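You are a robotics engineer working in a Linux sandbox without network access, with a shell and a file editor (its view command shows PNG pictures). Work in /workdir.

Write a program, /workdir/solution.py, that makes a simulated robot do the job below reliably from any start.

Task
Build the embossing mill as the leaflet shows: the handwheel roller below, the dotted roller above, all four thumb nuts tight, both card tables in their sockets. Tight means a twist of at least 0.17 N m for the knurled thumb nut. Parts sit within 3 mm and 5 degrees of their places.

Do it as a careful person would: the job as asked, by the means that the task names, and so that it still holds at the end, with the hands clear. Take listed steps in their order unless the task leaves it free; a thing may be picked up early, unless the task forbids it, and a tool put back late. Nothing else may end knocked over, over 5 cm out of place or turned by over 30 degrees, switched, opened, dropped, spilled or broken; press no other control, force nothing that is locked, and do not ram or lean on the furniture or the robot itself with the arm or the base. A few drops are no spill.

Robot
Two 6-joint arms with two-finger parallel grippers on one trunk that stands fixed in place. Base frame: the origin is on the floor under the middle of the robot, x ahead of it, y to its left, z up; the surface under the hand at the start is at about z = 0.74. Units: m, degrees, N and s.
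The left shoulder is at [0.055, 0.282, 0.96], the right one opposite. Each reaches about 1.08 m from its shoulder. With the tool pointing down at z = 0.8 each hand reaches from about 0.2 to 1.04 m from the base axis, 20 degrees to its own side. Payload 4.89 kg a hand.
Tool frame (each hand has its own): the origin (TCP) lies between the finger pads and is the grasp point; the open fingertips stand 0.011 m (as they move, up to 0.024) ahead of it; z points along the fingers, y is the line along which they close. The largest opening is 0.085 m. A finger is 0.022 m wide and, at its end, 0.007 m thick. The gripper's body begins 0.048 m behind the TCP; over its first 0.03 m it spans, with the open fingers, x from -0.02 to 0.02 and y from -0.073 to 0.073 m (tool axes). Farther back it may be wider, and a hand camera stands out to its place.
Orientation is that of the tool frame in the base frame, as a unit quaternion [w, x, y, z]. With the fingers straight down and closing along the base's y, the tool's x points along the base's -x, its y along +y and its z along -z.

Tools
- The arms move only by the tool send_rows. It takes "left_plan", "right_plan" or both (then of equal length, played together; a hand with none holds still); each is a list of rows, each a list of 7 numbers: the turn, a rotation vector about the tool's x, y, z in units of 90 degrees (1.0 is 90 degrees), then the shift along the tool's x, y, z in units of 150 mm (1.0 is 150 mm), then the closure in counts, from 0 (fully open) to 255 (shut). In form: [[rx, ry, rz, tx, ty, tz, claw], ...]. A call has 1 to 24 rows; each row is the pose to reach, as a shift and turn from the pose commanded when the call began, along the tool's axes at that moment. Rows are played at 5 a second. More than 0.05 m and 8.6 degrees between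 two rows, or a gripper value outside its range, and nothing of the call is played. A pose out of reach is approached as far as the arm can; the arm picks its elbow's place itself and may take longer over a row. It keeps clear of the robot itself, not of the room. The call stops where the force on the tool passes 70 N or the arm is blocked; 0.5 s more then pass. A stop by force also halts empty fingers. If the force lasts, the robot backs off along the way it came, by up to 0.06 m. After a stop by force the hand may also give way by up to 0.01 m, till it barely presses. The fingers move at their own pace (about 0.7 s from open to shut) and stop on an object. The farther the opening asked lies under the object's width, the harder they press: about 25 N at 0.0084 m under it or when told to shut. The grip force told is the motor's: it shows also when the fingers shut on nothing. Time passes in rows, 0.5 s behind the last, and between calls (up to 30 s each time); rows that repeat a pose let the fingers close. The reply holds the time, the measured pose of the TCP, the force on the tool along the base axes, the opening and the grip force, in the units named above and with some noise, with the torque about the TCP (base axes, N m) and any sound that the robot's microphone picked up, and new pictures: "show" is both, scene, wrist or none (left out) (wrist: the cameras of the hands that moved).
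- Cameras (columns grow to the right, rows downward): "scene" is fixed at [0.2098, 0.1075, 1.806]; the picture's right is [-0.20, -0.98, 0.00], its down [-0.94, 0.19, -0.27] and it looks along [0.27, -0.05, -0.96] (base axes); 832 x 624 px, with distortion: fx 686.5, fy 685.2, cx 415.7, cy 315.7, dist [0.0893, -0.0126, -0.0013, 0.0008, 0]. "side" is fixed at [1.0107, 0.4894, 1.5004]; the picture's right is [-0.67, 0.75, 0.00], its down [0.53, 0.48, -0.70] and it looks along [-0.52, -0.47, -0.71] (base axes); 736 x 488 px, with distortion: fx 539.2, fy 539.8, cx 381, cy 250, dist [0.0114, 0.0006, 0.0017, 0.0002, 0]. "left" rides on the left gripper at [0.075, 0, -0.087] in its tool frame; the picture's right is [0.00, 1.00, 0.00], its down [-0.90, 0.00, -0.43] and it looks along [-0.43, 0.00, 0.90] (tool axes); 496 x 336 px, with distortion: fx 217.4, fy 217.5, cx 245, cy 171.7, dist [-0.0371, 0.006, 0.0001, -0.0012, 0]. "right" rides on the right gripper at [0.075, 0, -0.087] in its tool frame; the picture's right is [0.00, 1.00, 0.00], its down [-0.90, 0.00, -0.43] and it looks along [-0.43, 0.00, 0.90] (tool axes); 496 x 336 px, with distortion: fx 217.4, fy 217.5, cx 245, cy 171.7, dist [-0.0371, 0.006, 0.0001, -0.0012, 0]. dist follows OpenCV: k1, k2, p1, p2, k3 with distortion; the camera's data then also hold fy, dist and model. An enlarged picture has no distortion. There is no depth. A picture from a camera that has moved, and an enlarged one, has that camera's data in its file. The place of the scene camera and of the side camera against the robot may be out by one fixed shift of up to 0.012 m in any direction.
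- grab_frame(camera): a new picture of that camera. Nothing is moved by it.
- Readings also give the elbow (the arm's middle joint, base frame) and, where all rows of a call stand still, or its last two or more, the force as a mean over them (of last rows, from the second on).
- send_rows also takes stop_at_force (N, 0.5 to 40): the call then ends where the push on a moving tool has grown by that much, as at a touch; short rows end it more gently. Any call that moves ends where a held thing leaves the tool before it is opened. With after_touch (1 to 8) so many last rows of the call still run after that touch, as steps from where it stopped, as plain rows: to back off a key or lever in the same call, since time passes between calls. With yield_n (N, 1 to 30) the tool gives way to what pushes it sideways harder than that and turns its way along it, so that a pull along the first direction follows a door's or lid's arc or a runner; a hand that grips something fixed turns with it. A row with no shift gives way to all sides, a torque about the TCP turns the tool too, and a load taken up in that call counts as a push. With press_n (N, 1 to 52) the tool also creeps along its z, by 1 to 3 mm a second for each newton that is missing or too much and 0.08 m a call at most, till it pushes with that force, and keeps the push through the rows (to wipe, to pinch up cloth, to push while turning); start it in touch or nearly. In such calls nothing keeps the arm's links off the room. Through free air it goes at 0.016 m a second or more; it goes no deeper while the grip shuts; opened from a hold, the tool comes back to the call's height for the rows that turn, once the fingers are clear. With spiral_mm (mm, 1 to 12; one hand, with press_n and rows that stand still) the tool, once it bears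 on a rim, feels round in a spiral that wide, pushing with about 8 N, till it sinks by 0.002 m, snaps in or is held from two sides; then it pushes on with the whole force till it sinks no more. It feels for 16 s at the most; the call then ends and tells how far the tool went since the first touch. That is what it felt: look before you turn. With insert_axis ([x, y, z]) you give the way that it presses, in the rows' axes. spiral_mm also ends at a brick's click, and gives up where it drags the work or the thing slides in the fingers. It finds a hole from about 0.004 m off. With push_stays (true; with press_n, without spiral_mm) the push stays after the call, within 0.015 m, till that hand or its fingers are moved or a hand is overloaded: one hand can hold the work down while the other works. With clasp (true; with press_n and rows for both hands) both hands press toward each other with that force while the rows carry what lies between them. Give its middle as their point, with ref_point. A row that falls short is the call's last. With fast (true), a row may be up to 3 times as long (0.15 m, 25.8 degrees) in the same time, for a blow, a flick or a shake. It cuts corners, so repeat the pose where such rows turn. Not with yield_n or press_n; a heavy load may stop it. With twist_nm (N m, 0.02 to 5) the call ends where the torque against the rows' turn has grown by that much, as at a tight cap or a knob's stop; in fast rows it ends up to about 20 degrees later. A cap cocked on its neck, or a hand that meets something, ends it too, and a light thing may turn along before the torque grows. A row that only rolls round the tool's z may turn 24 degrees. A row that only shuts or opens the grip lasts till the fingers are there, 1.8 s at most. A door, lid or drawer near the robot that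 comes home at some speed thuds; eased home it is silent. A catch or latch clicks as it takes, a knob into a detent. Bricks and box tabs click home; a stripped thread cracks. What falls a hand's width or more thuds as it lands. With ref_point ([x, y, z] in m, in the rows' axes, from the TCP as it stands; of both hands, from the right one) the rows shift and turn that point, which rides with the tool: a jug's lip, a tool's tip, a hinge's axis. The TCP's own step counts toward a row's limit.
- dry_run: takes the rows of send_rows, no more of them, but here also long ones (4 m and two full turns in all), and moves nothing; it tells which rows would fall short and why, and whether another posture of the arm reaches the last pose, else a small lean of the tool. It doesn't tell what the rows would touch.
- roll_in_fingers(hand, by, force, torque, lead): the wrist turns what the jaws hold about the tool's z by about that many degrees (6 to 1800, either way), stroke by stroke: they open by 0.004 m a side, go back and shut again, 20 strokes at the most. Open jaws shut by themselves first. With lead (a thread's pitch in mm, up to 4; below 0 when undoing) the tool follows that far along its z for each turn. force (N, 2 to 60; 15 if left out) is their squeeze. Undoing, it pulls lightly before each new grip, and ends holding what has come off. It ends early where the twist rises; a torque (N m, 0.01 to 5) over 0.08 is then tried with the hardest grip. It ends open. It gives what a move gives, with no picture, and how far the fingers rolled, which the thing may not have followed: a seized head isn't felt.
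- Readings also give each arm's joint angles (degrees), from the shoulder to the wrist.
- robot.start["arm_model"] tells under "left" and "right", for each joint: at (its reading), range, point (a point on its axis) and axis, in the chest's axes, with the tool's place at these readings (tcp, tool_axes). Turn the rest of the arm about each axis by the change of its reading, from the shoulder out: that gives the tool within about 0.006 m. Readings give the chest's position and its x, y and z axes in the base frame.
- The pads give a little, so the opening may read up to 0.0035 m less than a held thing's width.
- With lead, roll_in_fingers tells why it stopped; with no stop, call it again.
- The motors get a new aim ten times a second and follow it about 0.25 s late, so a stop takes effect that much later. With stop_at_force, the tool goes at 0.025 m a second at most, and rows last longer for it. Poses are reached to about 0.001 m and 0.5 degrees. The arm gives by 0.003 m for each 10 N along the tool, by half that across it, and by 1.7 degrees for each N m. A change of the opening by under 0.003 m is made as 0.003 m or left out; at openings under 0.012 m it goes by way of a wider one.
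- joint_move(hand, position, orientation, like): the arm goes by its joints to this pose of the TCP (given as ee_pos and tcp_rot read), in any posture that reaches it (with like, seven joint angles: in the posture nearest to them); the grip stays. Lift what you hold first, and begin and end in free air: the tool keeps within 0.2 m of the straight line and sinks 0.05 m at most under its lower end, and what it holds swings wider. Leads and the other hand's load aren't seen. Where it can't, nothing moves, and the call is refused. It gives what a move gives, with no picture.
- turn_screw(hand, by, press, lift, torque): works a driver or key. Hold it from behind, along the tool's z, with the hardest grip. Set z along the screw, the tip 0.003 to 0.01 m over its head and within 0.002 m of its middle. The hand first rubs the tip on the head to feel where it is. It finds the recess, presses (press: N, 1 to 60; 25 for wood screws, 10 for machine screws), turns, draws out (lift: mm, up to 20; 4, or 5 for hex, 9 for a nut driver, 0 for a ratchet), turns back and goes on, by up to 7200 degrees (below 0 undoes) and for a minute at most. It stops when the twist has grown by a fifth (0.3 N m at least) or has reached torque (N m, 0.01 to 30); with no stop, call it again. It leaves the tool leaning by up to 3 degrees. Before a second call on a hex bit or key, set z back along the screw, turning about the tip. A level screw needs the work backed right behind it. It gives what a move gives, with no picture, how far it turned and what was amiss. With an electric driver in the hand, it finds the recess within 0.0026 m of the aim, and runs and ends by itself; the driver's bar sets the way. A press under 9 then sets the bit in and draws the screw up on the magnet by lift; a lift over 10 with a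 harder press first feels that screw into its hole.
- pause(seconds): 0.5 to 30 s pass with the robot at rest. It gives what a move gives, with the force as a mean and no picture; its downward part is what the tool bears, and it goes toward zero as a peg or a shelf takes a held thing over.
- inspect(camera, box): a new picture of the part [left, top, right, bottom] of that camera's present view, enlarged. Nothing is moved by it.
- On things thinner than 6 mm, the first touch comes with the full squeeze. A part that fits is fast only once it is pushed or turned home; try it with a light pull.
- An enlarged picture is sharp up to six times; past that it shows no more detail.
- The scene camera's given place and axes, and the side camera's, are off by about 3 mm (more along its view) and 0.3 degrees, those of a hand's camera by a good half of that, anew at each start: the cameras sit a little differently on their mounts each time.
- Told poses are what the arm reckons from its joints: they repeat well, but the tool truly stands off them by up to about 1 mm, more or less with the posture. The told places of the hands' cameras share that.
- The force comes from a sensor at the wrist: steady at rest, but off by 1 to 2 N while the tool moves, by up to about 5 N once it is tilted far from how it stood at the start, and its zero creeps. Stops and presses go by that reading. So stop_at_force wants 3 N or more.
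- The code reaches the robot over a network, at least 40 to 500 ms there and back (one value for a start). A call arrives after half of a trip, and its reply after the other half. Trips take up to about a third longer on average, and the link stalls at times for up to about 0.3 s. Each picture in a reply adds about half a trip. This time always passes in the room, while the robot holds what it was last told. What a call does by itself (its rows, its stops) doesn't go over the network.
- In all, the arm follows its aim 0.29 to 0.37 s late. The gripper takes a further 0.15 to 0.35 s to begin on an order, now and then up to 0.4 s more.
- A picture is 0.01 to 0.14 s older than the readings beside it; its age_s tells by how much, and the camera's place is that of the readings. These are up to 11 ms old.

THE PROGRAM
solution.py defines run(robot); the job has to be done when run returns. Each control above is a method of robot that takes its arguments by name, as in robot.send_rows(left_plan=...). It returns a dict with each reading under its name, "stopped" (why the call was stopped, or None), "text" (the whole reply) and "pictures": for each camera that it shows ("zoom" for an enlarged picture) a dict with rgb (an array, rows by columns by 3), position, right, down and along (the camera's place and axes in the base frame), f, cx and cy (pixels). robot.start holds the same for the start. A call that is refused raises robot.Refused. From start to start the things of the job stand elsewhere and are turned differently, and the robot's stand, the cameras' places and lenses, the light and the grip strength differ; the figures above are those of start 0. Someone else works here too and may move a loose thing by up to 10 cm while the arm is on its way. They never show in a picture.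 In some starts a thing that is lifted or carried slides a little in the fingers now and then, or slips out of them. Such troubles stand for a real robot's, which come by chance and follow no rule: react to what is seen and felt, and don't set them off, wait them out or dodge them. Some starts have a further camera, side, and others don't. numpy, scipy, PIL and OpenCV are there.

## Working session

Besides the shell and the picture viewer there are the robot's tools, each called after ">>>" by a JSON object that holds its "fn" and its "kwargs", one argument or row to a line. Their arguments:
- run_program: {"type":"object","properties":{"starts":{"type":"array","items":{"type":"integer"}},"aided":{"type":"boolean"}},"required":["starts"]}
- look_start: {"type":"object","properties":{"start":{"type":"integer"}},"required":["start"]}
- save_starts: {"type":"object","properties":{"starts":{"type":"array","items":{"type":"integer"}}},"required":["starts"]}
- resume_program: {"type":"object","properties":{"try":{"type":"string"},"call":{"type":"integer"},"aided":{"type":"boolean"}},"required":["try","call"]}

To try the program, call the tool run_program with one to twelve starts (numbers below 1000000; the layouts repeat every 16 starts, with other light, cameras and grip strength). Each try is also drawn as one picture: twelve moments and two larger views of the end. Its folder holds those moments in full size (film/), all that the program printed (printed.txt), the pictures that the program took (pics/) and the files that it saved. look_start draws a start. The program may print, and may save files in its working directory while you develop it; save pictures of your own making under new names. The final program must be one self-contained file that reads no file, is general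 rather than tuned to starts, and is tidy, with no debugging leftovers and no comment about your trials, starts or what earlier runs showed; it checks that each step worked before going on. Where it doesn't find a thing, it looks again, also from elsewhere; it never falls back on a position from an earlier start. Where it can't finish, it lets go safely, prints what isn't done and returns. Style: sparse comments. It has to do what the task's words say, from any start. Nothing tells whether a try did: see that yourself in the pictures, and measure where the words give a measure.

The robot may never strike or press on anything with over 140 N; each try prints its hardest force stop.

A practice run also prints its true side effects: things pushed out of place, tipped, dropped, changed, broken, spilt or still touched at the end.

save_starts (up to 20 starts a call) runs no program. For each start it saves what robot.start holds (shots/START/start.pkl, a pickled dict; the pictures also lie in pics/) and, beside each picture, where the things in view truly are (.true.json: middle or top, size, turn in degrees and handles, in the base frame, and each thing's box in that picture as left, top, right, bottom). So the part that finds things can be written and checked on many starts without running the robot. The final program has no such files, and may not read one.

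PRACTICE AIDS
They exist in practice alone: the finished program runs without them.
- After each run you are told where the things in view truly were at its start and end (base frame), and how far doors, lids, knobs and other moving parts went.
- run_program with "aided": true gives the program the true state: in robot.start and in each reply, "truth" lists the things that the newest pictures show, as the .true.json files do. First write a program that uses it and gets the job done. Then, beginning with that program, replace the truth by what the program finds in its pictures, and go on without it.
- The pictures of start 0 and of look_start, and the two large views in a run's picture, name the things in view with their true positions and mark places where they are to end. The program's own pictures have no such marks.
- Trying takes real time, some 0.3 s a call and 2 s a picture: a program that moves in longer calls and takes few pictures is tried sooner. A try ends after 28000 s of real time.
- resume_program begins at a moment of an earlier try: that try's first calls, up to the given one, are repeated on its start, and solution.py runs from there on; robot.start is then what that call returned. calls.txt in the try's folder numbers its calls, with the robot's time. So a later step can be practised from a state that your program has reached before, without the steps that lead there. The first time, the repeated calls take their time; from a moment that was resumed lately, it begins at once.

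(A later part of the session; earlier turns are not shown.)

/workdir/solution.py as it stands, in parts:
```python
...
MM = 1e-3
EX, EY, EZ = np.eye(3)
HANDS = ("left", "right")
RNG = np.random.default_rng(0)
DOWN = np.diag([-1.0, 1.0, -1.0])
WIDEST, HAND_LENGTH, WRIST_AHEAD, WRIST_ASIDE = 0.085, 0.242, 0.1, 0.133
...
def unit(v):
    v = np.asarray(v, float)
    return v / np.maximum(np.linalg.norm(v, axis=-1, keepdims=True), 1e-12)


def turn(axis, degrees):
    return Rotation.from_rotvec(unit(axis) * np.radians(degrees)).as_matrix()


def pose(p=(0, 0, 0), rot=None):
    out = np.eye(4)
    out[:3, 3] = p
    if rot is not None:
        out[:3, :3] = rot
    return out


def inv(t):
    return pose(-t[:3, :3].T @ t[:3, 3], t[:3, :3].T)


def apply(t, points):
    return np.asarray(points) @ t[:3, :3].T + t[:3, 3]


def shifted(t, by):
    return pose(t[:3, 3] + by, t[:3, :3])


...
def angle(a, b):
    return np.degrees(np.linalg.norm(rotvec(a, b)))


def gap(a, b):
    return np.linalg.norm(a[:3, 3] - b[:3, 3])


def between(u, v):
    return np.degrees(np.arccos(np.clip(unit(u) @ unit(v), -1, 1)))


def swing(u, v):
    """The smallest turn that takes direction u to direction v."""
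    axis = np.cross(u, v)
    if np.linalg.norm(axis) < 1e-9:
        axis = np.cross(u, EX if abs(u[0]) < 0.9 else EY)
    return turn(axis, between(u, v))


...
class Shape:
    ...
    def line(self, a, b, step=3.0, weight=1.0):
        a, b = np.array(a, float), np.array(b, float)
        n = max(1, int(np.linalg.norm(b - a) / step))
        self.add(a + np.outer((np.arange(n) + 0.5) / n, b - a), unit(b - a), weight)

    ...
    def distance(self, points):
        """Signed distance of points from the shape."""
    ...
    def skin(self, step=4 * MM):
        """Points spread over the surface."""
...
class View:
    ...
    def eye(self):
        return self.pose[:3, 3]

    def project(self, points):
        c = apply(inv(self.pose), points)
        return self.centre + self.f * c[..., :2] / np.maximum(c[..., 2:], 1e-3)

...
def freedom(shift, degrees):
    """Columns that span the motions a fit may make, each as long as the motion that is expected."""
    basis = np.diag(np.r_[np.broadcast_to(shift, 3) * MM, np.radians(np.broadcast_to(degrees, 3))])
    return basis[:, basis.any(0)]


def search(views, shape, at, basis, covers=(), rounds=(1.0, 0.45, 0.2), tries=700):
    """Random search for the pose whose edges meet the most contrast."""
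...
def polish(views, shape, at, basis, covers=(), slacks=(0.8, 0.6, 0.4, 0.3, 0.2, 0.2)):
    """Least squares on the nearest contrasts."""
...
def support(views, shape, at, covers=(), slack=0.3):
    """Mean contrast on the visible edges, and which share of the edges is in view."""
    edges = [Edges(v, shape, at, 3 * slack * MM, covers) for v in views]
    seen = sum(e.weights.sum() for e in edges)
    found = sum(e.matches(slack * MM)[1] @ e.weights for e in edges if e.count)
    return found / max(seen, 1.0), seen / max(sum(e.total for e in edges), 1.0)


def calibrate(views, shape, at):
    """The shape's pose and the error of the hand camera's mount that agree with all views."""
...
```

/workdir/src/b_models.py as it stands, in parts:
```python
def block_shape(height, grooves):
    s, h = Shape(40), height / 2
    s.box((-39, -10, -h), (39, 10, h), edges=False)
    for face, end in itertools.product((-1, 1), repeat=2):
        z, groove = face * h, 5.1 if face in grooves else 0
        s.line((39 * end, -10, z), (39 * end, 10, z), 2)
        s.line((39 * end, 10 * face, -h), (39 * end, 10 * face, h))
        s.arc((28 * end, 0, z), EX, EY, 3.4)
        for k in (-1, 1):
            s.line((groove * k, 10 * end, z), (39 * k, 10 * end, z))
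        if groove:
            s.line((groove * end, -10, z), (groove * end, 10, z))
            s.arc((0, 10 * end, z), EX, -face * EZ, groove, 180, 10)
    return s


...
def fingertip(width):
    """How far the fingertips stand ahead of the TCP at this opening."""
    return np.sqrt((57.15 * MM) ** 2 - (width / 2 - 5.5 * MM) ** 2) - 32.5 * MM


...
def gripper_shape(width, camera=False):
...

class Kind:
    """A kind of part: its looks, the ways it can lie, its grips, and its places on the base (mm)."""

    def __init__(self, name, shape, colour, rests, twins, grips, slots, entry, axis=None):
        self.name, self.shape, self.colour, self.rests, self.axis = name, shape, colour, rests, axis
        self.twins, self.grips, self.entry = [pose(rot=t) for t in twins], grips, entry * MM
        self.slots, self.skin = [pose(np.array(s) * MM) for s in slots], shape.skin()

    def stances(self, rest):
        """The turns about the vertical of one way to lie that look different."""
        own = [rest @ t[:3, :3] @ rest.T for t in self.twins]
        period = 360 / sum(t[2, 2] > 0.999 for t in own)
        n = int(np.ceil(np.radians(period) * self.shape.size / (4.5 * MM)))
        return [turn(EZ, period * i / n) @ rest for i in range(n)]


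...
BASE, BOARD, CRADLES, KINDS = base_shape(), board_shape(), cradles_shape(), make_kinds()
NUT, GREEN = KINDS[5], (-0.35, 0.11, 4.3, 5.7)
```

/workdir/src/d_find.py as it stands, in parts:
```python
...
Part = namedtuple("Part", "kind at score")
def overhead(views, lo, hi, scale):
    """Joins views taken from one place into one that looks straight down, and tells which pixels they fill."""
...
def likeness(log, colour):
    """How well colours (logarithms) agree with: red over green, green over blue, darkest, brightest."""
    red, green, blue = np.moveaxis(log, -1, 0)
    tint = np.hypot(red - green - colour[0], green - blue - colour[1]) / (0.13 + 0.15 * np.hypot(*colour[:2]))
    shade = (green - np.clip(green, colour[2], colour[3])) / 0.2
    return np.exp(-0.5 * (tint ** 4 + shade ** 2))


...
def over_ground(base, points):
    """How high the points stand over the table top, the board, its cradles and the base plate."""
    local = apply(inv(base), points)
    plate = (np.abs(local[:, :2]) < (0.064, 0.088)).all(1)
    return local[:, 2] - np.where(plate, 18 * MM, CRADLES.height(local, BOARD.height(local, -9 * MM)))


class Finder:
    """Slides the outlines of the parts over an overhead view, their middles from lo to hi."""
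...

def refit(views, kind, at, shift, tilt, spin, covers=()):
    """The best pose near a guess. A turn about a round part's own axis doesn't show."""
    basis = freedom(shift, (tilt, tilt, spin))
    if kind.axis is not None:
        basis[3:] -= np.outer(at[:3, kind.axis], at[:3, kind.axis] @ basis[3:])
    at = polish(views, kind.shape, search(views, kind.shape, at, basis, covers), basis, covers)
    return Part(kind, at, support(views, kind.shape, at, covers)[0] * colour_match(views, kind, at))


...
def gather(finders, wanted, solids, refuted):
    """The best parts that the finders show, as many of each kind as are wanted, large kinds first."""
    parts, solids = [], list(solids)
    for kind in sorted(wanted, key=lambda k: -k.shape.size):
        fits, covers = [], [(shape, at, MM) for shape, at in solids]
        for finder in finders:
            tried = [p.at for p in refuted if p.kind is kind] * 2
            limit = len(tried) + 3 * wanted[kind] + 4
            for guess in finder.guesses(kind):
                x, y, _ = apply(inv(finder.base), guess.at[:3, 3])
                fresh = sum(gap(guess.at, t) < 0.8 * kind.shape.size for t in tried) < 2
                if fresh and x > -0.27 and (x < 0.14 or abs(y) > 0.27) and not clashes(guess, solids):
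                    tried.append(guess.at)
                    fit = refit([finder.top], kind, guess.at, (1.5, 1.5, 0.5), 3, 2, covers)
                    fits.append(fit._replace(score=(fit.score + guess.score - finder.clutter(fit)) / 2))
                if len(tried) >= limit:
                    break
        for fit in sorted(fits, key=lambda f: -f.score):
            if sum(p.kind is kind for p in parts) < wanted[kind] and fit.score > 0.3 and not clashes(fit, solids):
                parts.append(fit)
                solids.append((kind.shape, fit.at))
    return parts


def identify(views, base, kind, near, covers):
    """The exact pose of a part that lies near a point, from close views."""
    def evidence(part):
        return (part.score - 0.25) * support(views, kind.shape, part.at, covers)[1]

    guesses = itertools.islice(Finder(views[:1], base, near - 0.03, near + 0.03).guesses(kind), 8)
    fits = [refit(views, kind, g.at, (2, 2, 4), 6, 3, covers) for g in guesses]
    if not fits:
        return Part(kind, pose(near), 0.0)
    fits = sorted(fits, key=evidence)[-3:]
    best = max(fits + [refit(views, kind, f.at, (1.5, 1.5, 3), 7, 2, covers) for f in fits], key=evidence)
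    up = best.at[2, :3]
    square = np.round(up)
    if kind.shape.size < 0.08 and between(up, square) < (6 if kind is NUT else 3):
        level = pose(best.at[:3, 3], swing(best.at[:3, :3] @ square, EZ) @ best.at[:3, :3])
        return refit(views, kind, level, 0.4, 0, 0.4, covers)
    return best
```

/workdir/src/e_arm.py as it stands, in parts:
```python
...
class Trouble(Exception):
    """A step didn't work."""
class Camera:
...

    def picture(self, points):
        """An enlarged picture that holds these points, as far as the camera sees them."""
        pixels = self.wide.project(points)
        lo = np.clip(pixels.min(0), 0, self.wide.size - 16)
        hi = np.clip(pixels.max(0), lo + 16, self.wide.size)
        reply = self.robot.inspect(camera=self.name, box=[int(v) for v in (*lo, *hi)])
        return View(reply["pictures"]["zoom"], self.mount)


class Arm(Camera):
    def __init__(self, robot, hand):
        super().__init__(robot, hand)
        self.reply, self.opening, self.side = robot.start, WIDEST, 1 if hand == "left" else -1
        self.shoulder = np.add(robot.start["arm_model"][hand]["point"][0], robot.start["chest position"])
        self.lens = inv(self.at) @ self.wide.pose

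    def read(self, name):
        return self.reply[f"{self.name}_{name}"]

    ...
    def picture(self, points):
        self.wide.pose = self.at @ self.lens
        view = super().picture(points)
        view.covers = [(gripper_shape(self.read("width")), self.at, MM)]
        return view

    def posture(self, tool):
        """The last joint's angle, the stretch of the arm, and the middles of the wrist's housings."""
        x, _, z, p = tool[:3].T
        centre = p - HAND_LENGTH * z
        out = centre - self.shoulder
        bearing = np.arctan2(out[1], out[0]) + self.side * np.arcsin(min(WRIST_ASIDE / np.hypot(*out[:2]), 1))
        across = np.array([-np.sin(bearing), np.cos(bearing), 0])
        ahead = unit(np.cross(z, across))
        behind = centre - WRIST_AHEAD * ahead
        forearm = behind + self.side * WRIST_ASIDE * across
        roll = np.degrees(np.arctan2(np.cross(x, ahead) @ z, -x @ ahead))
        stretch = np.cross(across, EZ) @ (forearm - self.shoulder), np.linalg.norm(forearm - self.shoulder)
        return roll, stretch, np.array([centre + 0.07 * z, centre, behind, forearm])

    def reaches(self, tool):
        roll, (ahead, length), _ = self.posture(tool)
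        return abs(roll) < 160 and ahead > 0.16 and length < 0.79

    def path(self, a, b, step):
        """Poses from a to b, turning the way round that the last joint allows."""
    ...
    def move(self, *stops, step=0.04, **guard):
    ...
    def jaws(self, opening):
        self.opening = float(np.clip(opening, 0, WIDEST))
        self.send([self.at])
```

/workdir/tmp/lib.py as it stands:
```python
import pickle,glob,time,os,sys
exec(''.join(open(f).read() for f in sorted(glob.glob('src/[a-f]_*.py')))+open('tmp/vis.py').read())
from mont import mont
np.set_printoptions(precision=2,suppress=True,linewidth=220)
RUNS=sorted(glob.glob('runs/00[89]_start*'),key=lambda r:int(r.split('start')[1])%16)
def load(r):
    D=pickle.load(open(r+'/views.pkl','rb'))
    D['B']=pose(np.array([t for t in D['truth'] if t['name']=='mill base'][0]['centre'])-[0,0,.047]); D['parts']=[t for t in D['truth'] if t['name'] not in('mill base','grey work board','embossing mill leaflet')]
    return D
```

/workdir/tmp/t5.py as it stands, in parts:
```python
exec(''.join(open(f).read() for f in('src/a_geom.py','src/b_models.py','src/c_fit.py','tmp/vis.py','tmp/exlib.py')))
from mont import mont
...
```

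View /workdir/tmp/a.jpg

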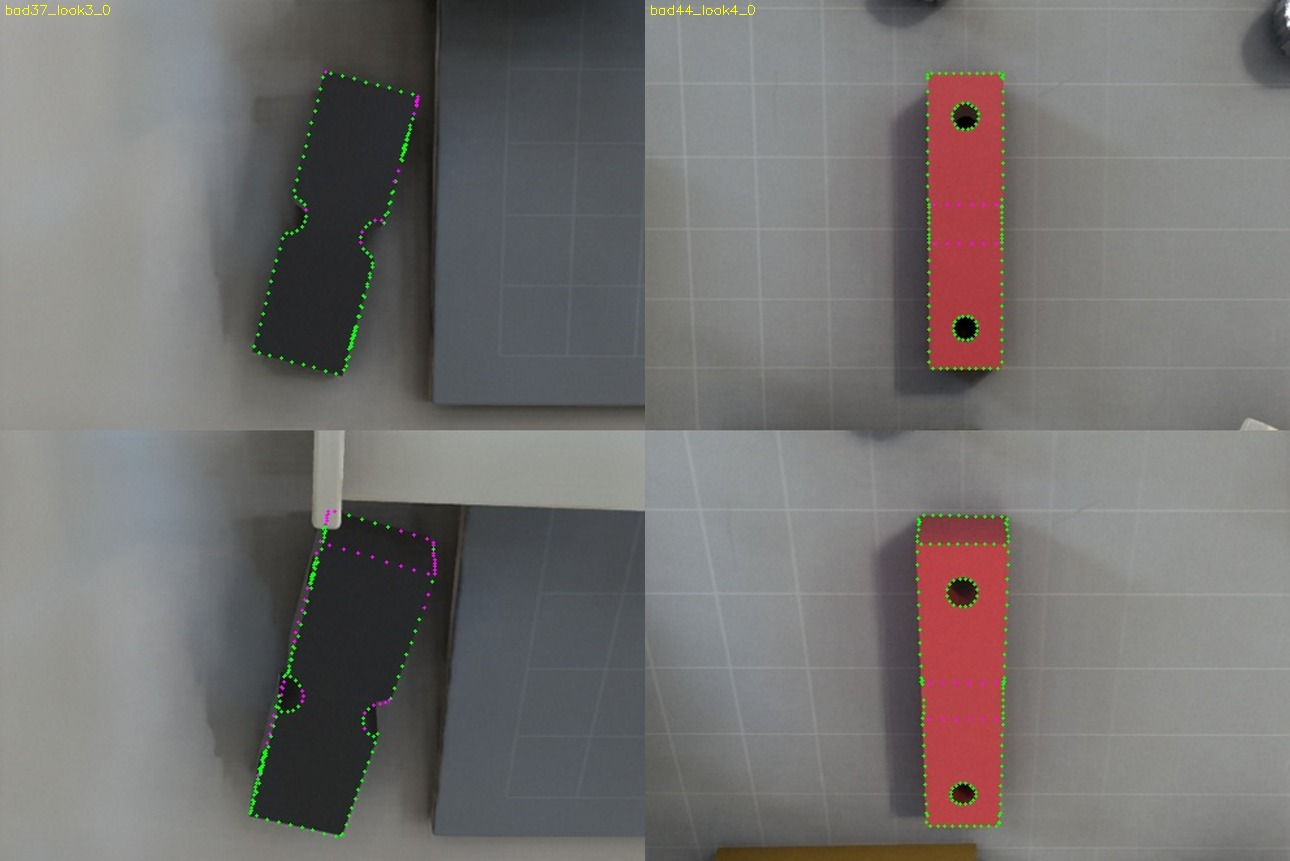

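```bash
cd /workdir && python3 - <<'E'
s=open('src/d_find.py').read()
old=s[s.index('def identify('):]
new='''def identify(views, base, kind, near, covers):
    """The exact pose of a part that lies near a point, from close views."""
    def evidence(part):
        return (part.score - 0.4 + 0.02 * part.at[2, 2]) * support(views, kind.shape, part.at, covers)[1]

    guesses = itertools.islice(Finder(views[:1], base, near - 0.03, near + 0.03).guesses(kind), 8)
    fits = sorted((refit(views, kind, g.at, (2, 2, 4), 6, 3, covers) for g in guesses), key=lambda f: f.score)[-4:]
    if not fits:
        return Part(kind, pose(near), 0.0)
    fits += [refit(views, kind, f.at, (1.5, 1.5, 3), 7, 2, covers) for f in fits]
    fits.append(refit(views, kind, max(fits, key=evidence).at @ pose(rot=turn(EX, 180)), 1, 2, 1, covers))
    best = max(fits, key=evidence if max(f.score for f in fits) > 0.4 else lambda f: f.score)
    face = np.round(best.at[2, :3])
    if kind.axis != 1 and between(best.at[2, :3], face) < 6:
        level = pose(best.at[:3, 3], swing(best.at[:3, :3] @ face, EZ) @ best.at[:3, :3])
        level = refit(views, kind, level, 0.5, 0, 0.4, covers)
        best = level if level.score > 0.9 * best.score else best
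    return best._replace(at=kind.squared(best.at))
'''
s=s.replace(old,new)
open('src/d_find.py','w').write(s)
s=open('src/b_models.py').read()
s=s.replace("s.line((groove * end, -10, z), (groove * end, 10, z))","s.line((groove * end, -10, z), (groove * end, 10, z), 1.5)")
old=s[s.index('class Kind:'):s.index('    def stances')]
new='''Grasp = namedtuple("Grasp", "at width cost")


def grasps_at(point, axis, width, depths):
    """Tool poses in a part's frame that close on a point along an axis, from all round it."""
    first, width = EX if abs(axis[2]) > 0.9 else EZ, width * MM
    for a, sign, depth in itertools.product(np.arange(0, 360, 7.5), (1, -1), depths):
        y, z = sign * axis, turn(axis, a) @ first
        at = pose(np.array(point) * MM + z * (depth * MM - fingertip(width)), np.c_[np.cross(y, z), y, z])
        yield Grasp(at, width, 0.2 * np.linalg.norm(point) + max(depths) - depth)


class Kind:
    """A kind of part: its looks, the ways it can lie, its grips, and its places on the base (mm)."""

    def __init__(self, name, shape, colour, rests, twins, grips, slots, entry, axis=None):
        self.name, self.shape, self.colour, self.rests, self.axis = name, shape, colour, rests, axis
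        self.twins, self.entry, self.skin = [pose(rot=t) for t in twins], entry * MM, shape.skin()
        self.slots = [pose(np.array(s) * MM) for s in slots]
        self.grasps = [g for grip in grips for g in grasps_at(*grip)]

    def squared(self, at):
        """The same pose, with a round part spun about its axis till its x is level and its z points up."""
        if self.axis is None or abs(at[2, self.axis]) > 0.9999:
            return at
        axis = at[:3, self.axis]
        x = unit(np.cross(axis, EZ))
        return pose(at[:3, 3], np.c_[x, axis, np.cross(x, axis)] if self.axis == 1 else np.c_[x, np.cross(axis, x), axis])

'''
s=s.replace(old,new)
open('src/b_models.py','w').write(s)
s=open('src/e_arm.py').read()
s=s.replace("        self.lens = inv(self.at) @ self.wide.pose\n","        self.lens, self.base, self.load = inv(self.at) @ self.wide.pose, None, None\n")
s=s.replace('''    def posture(self, tool):''','''    def vantage(self, point, yaw, pitch, distance):
        """The tool pose that shows a point, clear of the fingers, along a line that leans by pitch."""
        rot = turn(EZ, yaw) @ turn(EY, 12 - pitch) @ DOWN
        return pose(point + distance * turn(EZ, yaw) @ turn(EY, -pitch) @ EZ - rot @ self.lens[:3, 3], rot)

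    def posture(self, tool):''')
s+='''
    def holds(self, width):
        return abs(self.read("width") - width) < 3.5 * MM and self.read("finger_force") > 5
'''
open('src/e_arm.py','w').write(s)
E
cat > src/f_plan.py <<'E'


# ---------------------------------------------------------------- choosing grasps

Load = namedtuple("Load", "kind held width")
Plan = namedtuple("Plan", "cost grasp opening goal")
FRAME = np.vstack([BASE.skin(), CRADLES.skin(), [p for p in BOARD.skin() if BOARD.distance(p[None] * (1.01, 1.005, 1)) > MM / 4]])


@functools.lru_cache(64)
def gripper_corners(width):
    return gripper_shape(width, True).skin(0.025)


def tilt(tool):
    return np.degrees(np.arccos(np.clip(-tool[..., 2, 2], -1, 1)))


class Room:
    """What an arm must keep clear of. Room to things that are known exactly counts double."""

    def __init__(self, arm, built, loose):
        self.arm, self.base = arm, arm.base
        self.exact = apply(arm.base, np.vstack([FRAME] + [apply(slot, kind.skin) for kind, slot in built]))
        self.rough = np.vstack([np.zeros((0, 3))] + [apply(p.at, p.kind.skin) for p in loose])

    def walls(self, points):
        """Distance from the wall on the right and from where the leaflet may stand."""
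        x, y, z = apply(inv(self.base), points).T
        return np.minimum(y + 0.655, np.max([0.135 + 0.48 * z - 0.88 * x, np.abs(y) - 0.27, z - 0.26], axis=0))

    def around(self, shape, at, reach):
        """Room between a posed shape and the things on the table."""
        room = np.inf
        for points, worth in ((self.exact, 2), (self.rough, 1)):
            near = points[np.square(points - at[:3, 3]).sum(1) < reach ** 2]
            room = min(room, worth * shape.distance(apply(inv(at), near)).min(initial=np.inf))
        return room

    def clearance(self, tool, width):
        corners = apply(tool, gripper_corners(width))
        room = min(2 * over_ground(self.base, corners).min(), self.walls(corners).min() / 5)
        if room < MM:
            return room
        return min(room, self.around(gripper_shape(width, True), tool, 0.1 + tilt(tool) * 0.002))

    def admits(self, tool):
        """Whether the arm reaches the pose with its wrist clear of everything."""
        wrist = self.arm.posture(tool)[2]
        return (self.arm.reaches(tool) and self.walls(wrist).min() > 0.08
                and over_ground(self.base, wrist[1:]).min() > 0.125 and cdist(wrist, self.exact[::4]).min() > 0.07)

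    def penalty(self, tool, width, opening):
        """What it costs to close or open the jaws at this pose, and to come and go along the fingers."""
        room = np.inf
        for back, w in [(0, width), (0, opening)] + [(0.015, opening), (0.035, opening)] * int(tilt(tool) > 5):
            room = min(room, self.clearance(tool @ pose((0, 0, -back)), w))
            if room < MM:
                return np.inf
        above = shifted(tool, EZ * 0.11)
        return 40 * max(1 - room / (7 * MM), 0) ** 2 if self.admits(tool) and self.arm.reaches(above) else np.inf

    def plan(self, kind, start, goals, grasps, chance=0.0):
        """The best grasp to take a part from start (None: it is held) to one of the goals (cost, pose)."""
        @functools.lru_cache(None)
        def picking(i):
            grasp = grasps[i]
            if start is None:
                return 0.0, None
            own = apply(inv(grasp.at), kind.skin)
            openings = [(min(grasp.width + more * MM, WIDEST), cost) for more, cost in ((16, 0), (9, 2))]
            if min(gripper_shape(w, True).distance(own).min() for w in (grasp.width + 3 * MM, openings[0][0])) < MM:
                return np.inf, None
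            return min((cost + self.penalty(start @ grasp.at, grasp.width, w), w) for w, cost in openings)

        def effort(tools, weight):
            lean, yaw = tilt(tools), np.degrees(np.arctan2(tools[..., 1, 0] + tools[..., 0, 1], tools[..., 1, 1] - tools[..., 0, 0]))
            return np.where(lean < 61, weight * lean ** 2 + 0.02 * np.abs(yaw), np.inf)

        poses = np.array([g.at for g in grasps])
        costs = np.array([g.cost for g in grasps]) + chance * RNG.random(len(grasps))
        if start is not None:
            costs += effort(start @ poses, 0.005)
        costs = np.array([costs + cost + effort(goal @ poses, 0.008) for cost, goal in goals])
        best, checked = Plan(np.inf, None, None, None), 0
        for j, i in zip(*np.unravel_index(np.argsort(costs, axis=None), costs.shape)):
            if costs[j, i] >= best.cost or checked > (300 if best.grasp else 2500):
                break
            cost, opening = picking(i)
            if costs[j, i] + cost < best.cost:
                grasp, goal, checked = grasps[i], goals[j][1], checked + 1
                cost += costs[j, i] + self.penalty(goal @ grasp.at, grasp.width, release(grasp.width))
                best = min(best, Plan(cost, grasp, opening, goal), key=lambda p: p.cost)
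        return best if best.grasp else None

    def spots(self, kind, rests):
        """Free places on the board where a part can be laid down, as goals."""
        grid = apply(self.base, np.mgrid[-0.18:0.061:0.02, -0.32:0.321:0.02, 0:1].reshape(3, -1).T)
        things = np.vstack([self.exact[::3], self.rough[::3]])
        free, goals = cdist(grid[:, :2], things[:, :2]).min(1), []
        free -= 0.01 * (grid[:, 1] - self.base[1, 3]) * -self.arm.side / 0.3
        for _ in range(5):
            spot = grid[free.argmax()]
            free[np.linalg.norm(grid - spot, axis=1) < 0.07] = -1
            for (cost, rest), yaw in itertools.product(rests, range(0, 360, 30)):
                rot = turn(EZ, yaw) @ rest
                goal = pose(spot + EZ * (2 * MM - (kind.skin @ rot[2]).min()), rot)
                room = self.around(kind.shape, shifted(goal, EZ * MM), 0.15)
                if room > 6 * MM:
                    goals.append((cost + 0.1 / room, goal))
        return goals


def release(width):
    return min(width + 9 * MM, WIDEST)
E
cat > src/g_job.py <<'E'


# ---------------------------------------------------------------- the job

TABLE_TOP, CARRY, NUT_RISE, NUT_TORQUE = 0.74, 0.108, 6.5 * MM, 0.25


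def box(middle, half):
    return middle + np.array(list(itertools.product((-1, 1), repeat=3))) * half


def spot_base(camera):
    """The pose of the green base as this camera sees it, or None."""
    lo, hi = np.array([0.1, -0.6, TABLE_TOP + 0.027]), np.array([1.1, 0.6, 0])
    top, filled = overhead([camera.picture()], lo, hi, 1000)
    green = cv2.morphologyEx(np.uint8(filled & (likeness(top.log, GREEN) > 0.5)), cv2.MORPH_OPEN, np.ones((5, 5)))
    blobs = cv2.findContours(green, cv2.RETR_EXTERNAL, cv2.CHAIN_APPROX_SIMPLE)[0]
    for blob in sorted(blobs, key=cv2.contourArea, reverse=True)[:2]:
        (u, v), (w, h), spin = cv2.minAreaRect(blob)
        yaw = (90 - spin + 90 * (w > h)) % 180 - 90
        at = pose((lo[0] + u * MM, hi[1] - v * MM, TABLE_TOP + 9 * MM), turn(EZ, yaw))
        views, basis = [camera.picture(box(at[:3, 3] + 0.04 * EZ, (0.1, 0.1, 0.05)))], freedom((5, 5, 0), (0, 0, 2))
        at = polish(views, BASE, search(views, BASE, at, basis), basis)
        if support(views, BASE, at, slack=0.6)[0] > 0.35 and min(w, h) > 100:
            return at
    return None


class Job:
    def __init__(self, robot):
        self.robot, self.scene = robot, Camera(robot, "scene")
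        self.arms = [Arm(robot, hand) for hand in HANDS]
        self.arm, self.base = self.arms[0], None
        self.loose, self.refuted, self.built, self.slack = [], [], [], []

    # -------- moving about

    def room(self, but=None):
        return Room(self.arm, self.built, [p for p in self.loose if p is not but])

    def raised(self, tool):
        """The pose, lifted till the gripper and its load pass over the studs."""
        points = gripper_corners(self.arm.load.width if self.arm.load else self.arm.opening)
        if self.arm.load:
            points = np.vstack([points, apply(self.arm.load.held, self.arm.load.kind.skin)])
        return shifted(tool, EZ * max(self.base[2, 3] + CARRY - apply(tool, points)[:, 2].min(), 0))

    def travel(self, target):
        """Goes up, and across to the target or to a safe height over it."""
        arm = self.arm
        if gap(arm.at, self.raised(arm.at)) > 5 * MM:
            arm.move(self.raised(arm.at), step=0.03)
        arm.move(*map(self.raised, arm.path(arm.at, self.raised(target), 0.04)))

    def park(self):
        aside = pose((0.76, self.base[1, 3] + (0.52 if self.arm.side > 0 else -0.38), TABLE_TOP + 0.36), DOWN)
        if gap(self.arm.at, aside) > 0.02:
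            self.travel(aside)

    def use(self, arm):
        if arm is not self.arm:
            self.park()
            self.arm = arm

    def look(self, point, half, pitches=(-5, 30), distance=0.25):
        """Pictures of a place from as many sides as there are pitches, or None where the arm can't get there."""
        arm, room = self.arm, self.room()
        for yaw in arm.side * np.array([0, 45, -45, 90, -90, 135, -135]):
            tools = [arm.vantage(point, yaw, pitch, distance) for pitch in pitches]
            if all(room.admits(t) and room.clearance(t, WIDEST) > 8 * MM for t in tools):
                arm.opening, views = WIDEST, []
                for tool in tools:
                    self.travel(tool)
                    views.append(arm.picture(box(point, half)))
                return views
        return None

    # -------- finding things

    def find_base(self):
        for lift in (0, 0.1, 0.1):
            for arm in self.arms if lift else ():
                arm.move(shifted(arm.at, (0.05, 0, lift)))
            for camera in [self.scene] + self.arms:
                self.base = spot_base(camera)
                if self.base is not None:
                    return camera
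        raise Trouble("the base isn't to be seen")

    def begin(self):
        """Finds the base, and measures by it how each camera truly sits."""
        first, seen = self.find_base(), self.base
        self.park()
        for arm in self.arms[::-1]:
            self.use(arm)
            arm.base, views = self.base, []
            middle, room = self.base[:3, 3] + 0.036 * EZ, self.room()
            for yaw, pitch in ((-85, 0), (-85, 40), (0, 45), (85, 40), (85, 0)):
                tools = [arm.vantage(middle, yaw * arm.side * k, pitch, d) for k in (1, 0.7, 0.4) for d in (0.25, 0.3)]
                for tool in [t for t in tools if room.admits(t) and room.clearance(t, WIDEST) > 3 * MM][:1]:
                    self.travel(tool)
                    views.append(arm.picture(box(middle + 0.01 * EZ, (0.07, 0.095, 0.04))))
            if len(views) < 3:
                raise Trouble("the base is out of reach")
            basis = freedom((7, 7, 2), (0, 0, 1))
            arm.base, arm.mount = calibrate(views, BASE, search(views, BASE, self.base, basis))
            if support(views, BASE, arm.base, slack=0.5)[0] < 0.3:
                raise Trouble("the base doesn't look as it should")
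            self.base = arm.base
        self.park()
        seen = seen if first is self.scene else spot_base(self.scene)
        if seen is not None:
            told = self.scene.wide.told
            self.scene.mount = inv(told) @ shifted(told, self.base[:3, 3] - seen[:3, 3])

    def solids(self, base):
        return [(BASE, base), (CRADLES, base)] + [(kind.shape, base @ slot) for kind, slot in self.built]

    def covers(self, base, but=None):
        return [(s, at, 0.5 * MM) for s, at in self.solids(base) if s is not but]

    def free_slots(self, kind):
        return [slot for slot in kind.slots if not any(slot is taken for _, taken in self.built)]

    def survey(self, thorough=False):
        """Finds the loose parts with the scene camera, and with the hands' cameras where that won't do."""
        wanted = {k: len(self.free_slots(k)) for k in KINDS if self.free_slots(k)}
        middle = self.base[:3, 3]
        self.park()
        tiles = [self.scene.picture(box(middle + (x, y, 0.01), (0.14, 0.145, 0)))
                 for x in (-0.18, 0.08) for y in (-0.39, -0.13, 0.13, 0.39)]
        finders = [Finder(tiles, self.base, middle + (-0.275, -0.49, 0), middle + (0.18, 0.49, 0))]
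        self.loose = gather(finders, wanted, self.solids(self.base), self.refuted)
        if thorough or sum(p.score > 0.48 or p.kind.axis == 1 for p in self.loose) < sum(wanted.values()):
            for arm in sorted(self.arms, key=lambda a: a is not self.arm):
                self.use(arm)
                for y, half in ((0.11, 0.13), (0.32, 0.2)):
                    point = middle + (-0.06, y * arm.side, 0)
                    if self.look(point, (0.2, 0.2, 0), (0,), 0.38):
                        tiles = [arm.picture(box(point + (x, k * half / 2, 0), (0.15, half / 2 + 0.05, 0)))
                                 for x in (-0.11, 0.15) for k in (-1, 1)]
                        finders.append(Finder(tiles, arm.base, point + (-0.215, -half, 0), point + (0.28, half, 0)))
            self.loose = gather(finders, wanted, self.solids(self.base), self.refuted)

    def examine(self, rough):
        """Looks at a part from close by. Gives its exact pose, and corrects those of its neighbours."""
        arm, kind, point = self.arm, rough.kind, rough.at[:3, 3]
        half = max(1.25 * kind.shape.size + 0.02, 0.055)
        views = self.look(point, (half, half, 0))
        if not views:
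            return None
        others = [p for p in self.loose if p is not rough]
        covers = self.covers(arm.base) + [(p.kind.shape, p.at, 0) for p in others if p.kind.shape.size > 0.02]
        part = identify(views, arm.base, kind, point, covers)
        if part.score < 0.42:
            self.refuted.append(rough)
            raise Trouble(f"the {kind.name} isn't where it seemed to be")
        covers = self.covers(arm.base) + [(kind.shape, part.at, MM)]
        for i, other in enumerate(others):
            if support(views, other.kind.shape, other.at, covers)[1] > 60:
                fit = refit(views, other.kind, other.at, (2, 2, 3), 4, 2, covers)
                others[i] = fit if fit.score > 0.45 else other
        self.loose = others + [part]
        return part

    # -------- handling

    def pick(self, part, plan):
        arm, kind, width = self.arm, part.kind, plan.grasp.width
        tool = part.at @ plan.grasp.at
        before = tool @ pose((0, 0, -0.045))
        self.travel(before)
        arm.opening = plan.opening
        arm.move(before)
        views, covers = [arm.picture(apply(part.at, 1.3 * kind.skin))], self.covers(arm.base)
        fit = refit(views, kind, part.at, (0.7, 0.7, 0.1), 0, 0.3, covers)
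        if fit.score < 0.33 or gap(fit.at, part.at) > 2.5 * MM:
            raise Trouble(f"the {kind.name} has moved")
        tool = fit.at @ plan.grasp.at
        if arm.move(tool, step=0.005, stop_at_force=6) and gap(arm.at, tool) > 2.5 * MM:
            raise Trouble(f"the fingers met something on their way to the {kind.name}")
        arm.jaws(width - 10 * MM)
        if not arm.holds(width):
            raise Trouble(f"the fingers missed the {kind.name}")
        arm.load = Load(kind, inv(arm.at) @ fit.at, width)
        self.loose = [p for p in self.loose if p is not part]
        if arm.move(shifted(arm.at, EZ * 0.015), step=0.005, stop_at_force=18):
            arm.load = None
            raise Trouble(f"the {kind.name} doesn't come free")

    def feel_load(self):
        """Measures how the part sits in the fingers. Gives the picture."""
        arm, (kind, held, width) = self.arm, self.arm.load
        if not arm.holds(width):
            raise Trouble(f"the {kind.name} has slipped out")
        at, axes = arm.at @ held, arm.at[:3, :3]
        views = [arm.picture(apply(at, kind.skin * 1.15) + np.outer(np.sign(kind.skin[:, 0]), EX) * 0.004)]
        calm = refit(views, kind, at, (0.7, 0.4, 0.25), 0.3, 0.3, (), axes, (0.3, 0.7, 0.3))
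        slid = max((refit(views, kind, at, (4, 0.4, 4), 0, 0, (), axes, (1, 6, 0.5)) for _ in range(3)), key=lambda f: f.score)
        fit = slid if slid.score > 1.2 * calm.score else calm
        if fit.score < 0.3:
            raise Trouble(f"the {kind.name} doesn't sit in the fingers as it should")
        arm.load = Load(kind, inv(arm.at) @ fit.at, width)
        return views[0]

    def aim(self, slot):
        """Measures the held part and the base in one view. Gives the tool pose that seats the part."""
        arm, close = self.arm, self.feel_load()
        view = arm.picture(box(apply(arm.base, slot[:3, 3] * (0.5, 0.5, 0) + 0.04 * EZ), (0.06, 0.07, 0.03)))
        view.pose = close.pose
        covers = self.covers(arm.base, BASE) + [(arm.load.kind.shape, arm.at @ arm.load.held, MM)]
        base = polish([view], BASE, arm.base, freedom((0.5, 0.5, 0.25), 0), covers, (1, 0.7, 0.5, 0.3, 0.2, 0.2))
        return base @ slot @ inv(arm.load.held)

    def lower(self, seated, top, bottom):
        """Lowers the load between two heights over its seat, gently at both ends. Tells the height reached."""
        arm = self.arm
        for height, step, force in ((top - 4 * MM, MM, 6), (bottom + 3 * MM, 4 * MM, 12), (bottom - 2.5 * MM, MM, 6)):
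            if arm.at[2, 3] > seated[2, 3] + height + MM / 2:
                if arm.move(shifted(arm.at, EZ * (seated[2, 3] + height - arm.at[2, 3])), step=step, stop_at_force=force):
                    break
        return arm.at[2, 3] - seated[2, 3]

    def let_go(self):
        arm = self.arm
        arm.jaws(release(arm.load.width if arm.load else arm.read("width")))
        arm.load = None
        arm.move(arm.at @ pose((0, 0, -0.035)), step=0.015)

    def insert(self, slot):
        """Sets the held part on its place; slot is its pose on the base."""
        arm, kind = self.arm, self.arm.load.kind
        bottom = NUT_RISE * (kind is NUT)
        self.travel(arm.base @ slot @ inv(arm.load.held))
        seated = self.aim(slot)
        for off in ((0, 0), (0, 0), (1, 0), (-1, 0), (0, 1), (0, -1)):
            room = self.room()
            if room.clearance(shifted(seated, EZ * bottom), arm.load.width) < -MM or not room.admits(seated):
                raise Trouble(f"the {kind.name} has turned in the fingers")
            arm.move(shifted(seated, EZ * (kind.entry + 4 * MM)), step=0.02)
            seated = self.aim(slot)
            across = unit(seated[:3, 1] * (1, 1, 0))
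            seated = shifted(seated, 1.2 * MM * (off[0] * np.cross(across, EZ) + off[1] * across))
            arm.move(shifted(seated, EZ * (kind.entry + 3 * MM)))
            if self.lower(seated, kind.entry, bottom) < bottom + 2 * MM:
                return self.let_go()
        raise Trouble(f"the {kind.name} doesn't go into its place")

    def lay_down(self, goal):
        arm, kind = self.arm, self.arm.load.kind
        self.travel(goal @ inv(arm.load.held))
        self.feel_load()
        tool = goal @ inv(arm.load.held)
        arm.move(shifted(tool, EZ * 0.012), step=0.03)
        arm.move(shifted(tool, -EZ * 0.004), step=MM, stop_at_force=4)
        self.loose.append(Part(kind, arm.at @ arm.load.held, 1.0))
        self.let_go()

    def seen_in_place(self, kind, slot):
        """Whether the present view, or else a look from two sides, shows the part on its place."""
        arm = self.arm
        at, covers = arm.base @ slot, [c for c in self.covers(arm.base) if gap(c[1], arm.base @ slot) > MM]
        views = [arm.picture(apply(at, 1.4 * kind.skin))]
        for _ in range(2):
            fit = refit(views, kind, at, (0.5, 0.5, 1), 0.5, 0.3, covers)
            if fit.score > 0.35 and gap(fit.at, at) < 2.2 * MM and angle(fit.at, at) < 3:
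                return True
            views = self.look(at[:3, 3], 1.3 * kind.shape.size * np.array([1, 1, 0]) + 0.01) or views
        return False

    def tighten(self, slot):
        """Turns the nut that sits on this stud till it is tight. Tells whether it is."""
        arm, width = self.arm, NUT.grasps[0].width
        nut = refit(self.look_down(slot), NUT, arm.base @ shifted(slot, EZ * NUT_RISE), (0.3, 0.3, 2), 0, 0).at
        tool = pose(nut[:3, 3] + EZ * (fingertip(width) - 3.5 * MM), arm.at[:3, :3])
        arm.move(tool, step=0.005, stop_at_force=6)
        for _ in range(5):
            arm.reply = self.robot.roll_in_fingers(hand=arm.name, by=1200, force=15, torque=NUT_TORQUE, lead=1.0)
            if "stopped" in arm.reply["text"] or arm.at[2, 3] < tool[2, 3] - NUT_RISE - 2 * MM:
                break
        tight = "rose to the torque" in arm.reply["text"]
        self.let_go()
        return tight

    def look_down(self, slot):
        arm = self.arm
        upright = swing(arm.at[:3, 2], -EZ) @ arm.at[:3, :3]
        tool = pose(apply(arm.base, slot[:3, 3]) + EZ * 0.06, upright if arm.reaches(pose(arm.at[:3, 3], upright)) else DOWN)
        arm.opening = release(NUT.grasps[0].width)
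        self.travel(tool)
        return [arm.picture(box(apply(arm.base, slot[:3, 3]), 0.022))]

    # -------- the steps

    def fit_one(self, kind, chance):
        """Takes one part of this kind to its place, or lays it down so that it can be taken there."""
        def arms_for(part):
            side = apply(inv(self.base), part.at[:3, 3])[1] + 0.04 * self.arm.side
            return sorted(self.arms, key=lambda a: -a.side * side)

        parts = [p for p in self.loose if p.kind is kind]
        if not parts:
            raise Trouble(f"no {kind.name} is to be seen")
        part = max(parts, key=lambda p: (p.score > 0.5) + (arms_for(p)[0] is self.arm) / 2 + 0.1 * chance * RNG.random())
        for arm in arms_for(part):
            self.use(arm)
            found = self.examine(part)
            if not found:
                continue
            part, room, rise = found, self.room(found), EZ * NUT_RISE * (kind is NUT)
            slots = sorted(self.free_slots(kind), key=lambda s: -s[1, 3] * arm.side)[:2]
            goals = [(3.0 * (s[1, 3] * arm.side < 0), shifted(arm.base @ s @ t, rise)) for s in slots for t in kind.twins]
            plan = room.plan(kind, part.at, goals, kind.grasps, chance)
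            if plan and plan.cost < 70:
                slot, posed = min(slots, key=lambda s: gap(arm.base @ s, plan.goal)), inv(arm.base) @ shifted(plan.goal, -rise)
                self.pick(part, plan)
                self.insert(posed)
                tight = kind is not NUT or self.tighten(slot)
                self.travel(arm.at)
                if not self.seen_in_place(kind, slot):
                    raise Trouble(f"the {kind.name} isn't on its place")
                self.built.append((kind, slot))
                self.slack += [] if tight else [slot]
                return
            plan = room.plan(kind, part.at, room.spots(kind, self.rests(kind)), kind.grasps, chance)
            if plan:
                self.pick(part, plan)
                return self.lay_down(plan.goal)
        raise Trouble(f"there is no way to take the {kind.name}")

    @staticmethod
    def rests(kind):
        """The ways to lay a part down, the upright ones cheapest."""
        ways = [(0, t[:3, :3]) for t in kind.twins if t[2, 2] < 0] + [(0, np.eye(3))]
        return ways + [(80, turn(axis, 90 * k)) for axis in [EY if kind is KINDS[6] else EX] for k in (-1, 1) if kind.axis != 1]

    def clear_hand(self):
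        """Lays down what the hand still holds, and opens it."""
        arm = self.arm
        if arm.load and arm.holds(arm.load.width):
            kind, held, width = arm.load
            room = self.room()
            plan = room.plan(kind, None, room.spots(kind, self.rests(kind)), [Grasp(inv(held), width, 0)])
            tool = plan.goal @ inv(held) if plan else arm.at
            self.travel(tool)
            arm.move(shifted(tool, EZ * 0.025), step=0.03)
            arm.move(shifted(tool, -EZ * 0.02), step=2 * MM, stop_at_force=4)
        if arm.load or arm.read("finger_force") > 5:
            self.let_go()

    def build(self):
        self.begin()
        self.survey()
        for kind in KINDS:
            troubles = 0
            for _ in range(len(kind.slots) + 12):
                if not self.free_slots(kind):
                    break
                try:
                    self.fit_one(kind, min(4.0 * troubles, 12))
                except Trouble as why:
                    print(f"{why}; trying again")
                    troubles += 1
                    self.clear_hand()
                    self.survey(thorough=troubles > 1 and troubles % 2 == 0)
            if self.free_slots(kind):
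                raise Trouble(f"the {kind.name} couldn't be fitted")


def run(robot):
    job = Job(robot)
    try:
        job.build()
    except (Trouble, robot.Refused) as why:
        print(f"stopped: {why}")
    if job.base is not None:
        job.clear_hand()
        job.park()
    missing = [k.name for k in KINDS for _ in job.free_slots(k)]
    print(f"not fitted: {', '.join(missing)}" if missing else "all parts are fitted")
    if job.slack:
        print(f"{len(job.slack)} of the nuts aren't tight")
E
python3 - <<'E'
s=open('/workdir/src/e_arm.py').read()
s=s.replace('''    def picture(self, points):
        """An enlarged picture that holds these points, as far as the camera sees them."""
        pixels = self.wide.project(points)
''','''    def picture(self, points=None):
        """An enlarged picture that holds these points as far as the camera sees them, or its whole view."""
        pixels = np.array([(0, 0), self.wide.size]) if points is None else self.wide.project(points)
''').replace("    def picture(self, points):\n        self.wide.pose","    def picture(self, points=None):\n        self.wide.pose")
open('/workdir/src/e_arm.py','w').write(s)
s=open('/workdir/src/d_find.py').read()
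old=s[s.index('def refit('):s.index('    if kind.axis is not None:\n        basis[3:]')]
new='''def refit(views, kind, at, basis, covers=()):
    """The best pose near a guess. A turn about a round part's own axis doesn't show."""
'''
s=s.replace(old,new).replace("        basis[3:] -= np.outer(at[:3, kind.axis], at[:3, kind.axis] @ basis[3:])","        basis = np.vstack([basis[:3], basis[3:] - np.outer(at[:3, kind.axis], at[:3, kind.axis] @ basis[3:])])")
import re
def conv(s):
    s=s.replace("(1.5, 1.5, 0.5), 3, 2, covers","freedom((1.5, 1.5, 0.5), (3, 3, 2)), covers").replace("(2, 2, 4), 6, 3, covers","freedom((2, 2, 4), (6, 6, 3)), covers").replace("(1.5, 1.5, 3), 7, 2, covers","freedom((1.5, 1.5, 3), (7, 7, 2)), covers").replace("180)), 1, 2, 1, covers","180)), freedom(1, 2), covers").replace("level, 0.5, 0, 0.4, covers","level, freedom(0.5, (0, 0, 0.4)), covers")
    s=s.replace("(2, 2, 3), 4, 2, covers","freedom((2, 2, 3), (4, 4, 2)), covers").replace("(0.7, 0.7, 0.1), 0, 0.3, covers","freedom((0.7, 0.7, 0.1), (0, 0, 0.3)), covers").replace("(0.7, 0.4, 0.25), 0.3, 0.3, (), axes, (0.3, 0.7, 0.3))","freedom((0.7, 0.4, 0.25), (0.3, 0.7, 0.3), axes))").replace("(4, 0.4, 4), 0, 0, (), axes, (1, 6, 0.5))","freedom((4, 0.4, 4), (1, 6, 0.5), axes))").replace("(0.5, 0.5, 1), 0.5, 0.3, covers","freedom((0.5, 0.5, 1), 0.4), covers").replace("(0.3, 0.3, 2), 0, 0).at","freedom((0.3, 0.3, 2), 0)).at")
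    return s
open('/workdir/src/d_find.py','w').write(conv(s))
s=open('/workdir/src/g_job.py').read(); open('/workdir/src/g_job.py','w').write(conv(s))
E
cat > mk.sh <<'E'
cd /workdir; cat src/[a-g]_*.py > solution.py; for f in "$@"; do cat tmp/$f.py >> solution.py; done; python3 -c "import solution" && wc -l solution.py
E
chmod +x mk.sh; time ./mk.sh
rm -f tmp/bad*; python3 tmp/t10.py 0 7 > tmp/o1 & python3 tmp/t10.py 7 14 > tmp/o2; wait; cat tmp/o1 tmp/o2 | grep -v array | head -24
```

```text
1321 solution.py
lower block score [0.66 0.77] d [-0.2   0.11  0.76] [0.19 0.22 0.32] t 1.8
handwheel roller score [0.57 0.58] d [-0.1  -0.14  0.13] [0.18 0.34 0.45] t 3.1
spacer block score [0.57 0.71] d [-0.16 -0.11  0.8 ] [0.27 0.36 0.33] t 1.8
dotted roller score [0.59 0.65] d [ 0.2  -0.08  0.47] [0.16 0.16 0.29] t 1.7
bearing cap score [0.69 0.78] d [-0.18  0.04  0.71] [0.25 0.13 0.35] t 1.8
thumb nut score [0.54 0.61] d [-0.02 -0.14  0.63] [0.23 0.26 0.4 ] t 0.8
card table score [0.52 0.61] d [ 0.06 -0.09  0.46] [0.28 0.2  0.43] t 3.0
   look10_0 thumb nut 0.59 [-0.23  0.12  1.07] tilt 3.7 0
lower block score [0.69 0.73] d [-0.1  -0.03  0.59] [0.3  0.26 0.33] t 1.8
handwheel roller score [0.54 0.59] d [ 0.08 -0.28  0.32] [0.22 0.43 0.35] t 2.9
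spacer block score [0.65 0.72] d [-0.17  0.    0.95] [0.27 0.22 0.33] t 1.8
dotted roller score [0.53 0.6 ] d [ 0.22 -0.02 -0.14] [0.17 0.18 0.3 ] t 1.7
bearing cap score [0.64 0.7 ] d [-0.13 -0.1   0.65] [0.27 0.26 0.34] t 1.6
thumb nut score [0.5  0.58] d [-0.15  0.05  0.46] [0.23 0.26 0.48] t 0.8
card table score [0.53 0.62] d [-0.07  0.06  0.38] [0.36 0.18 0.64] t 3.2
real	0m1.486s
user	0m1.542s
sys	0m0.071s
```

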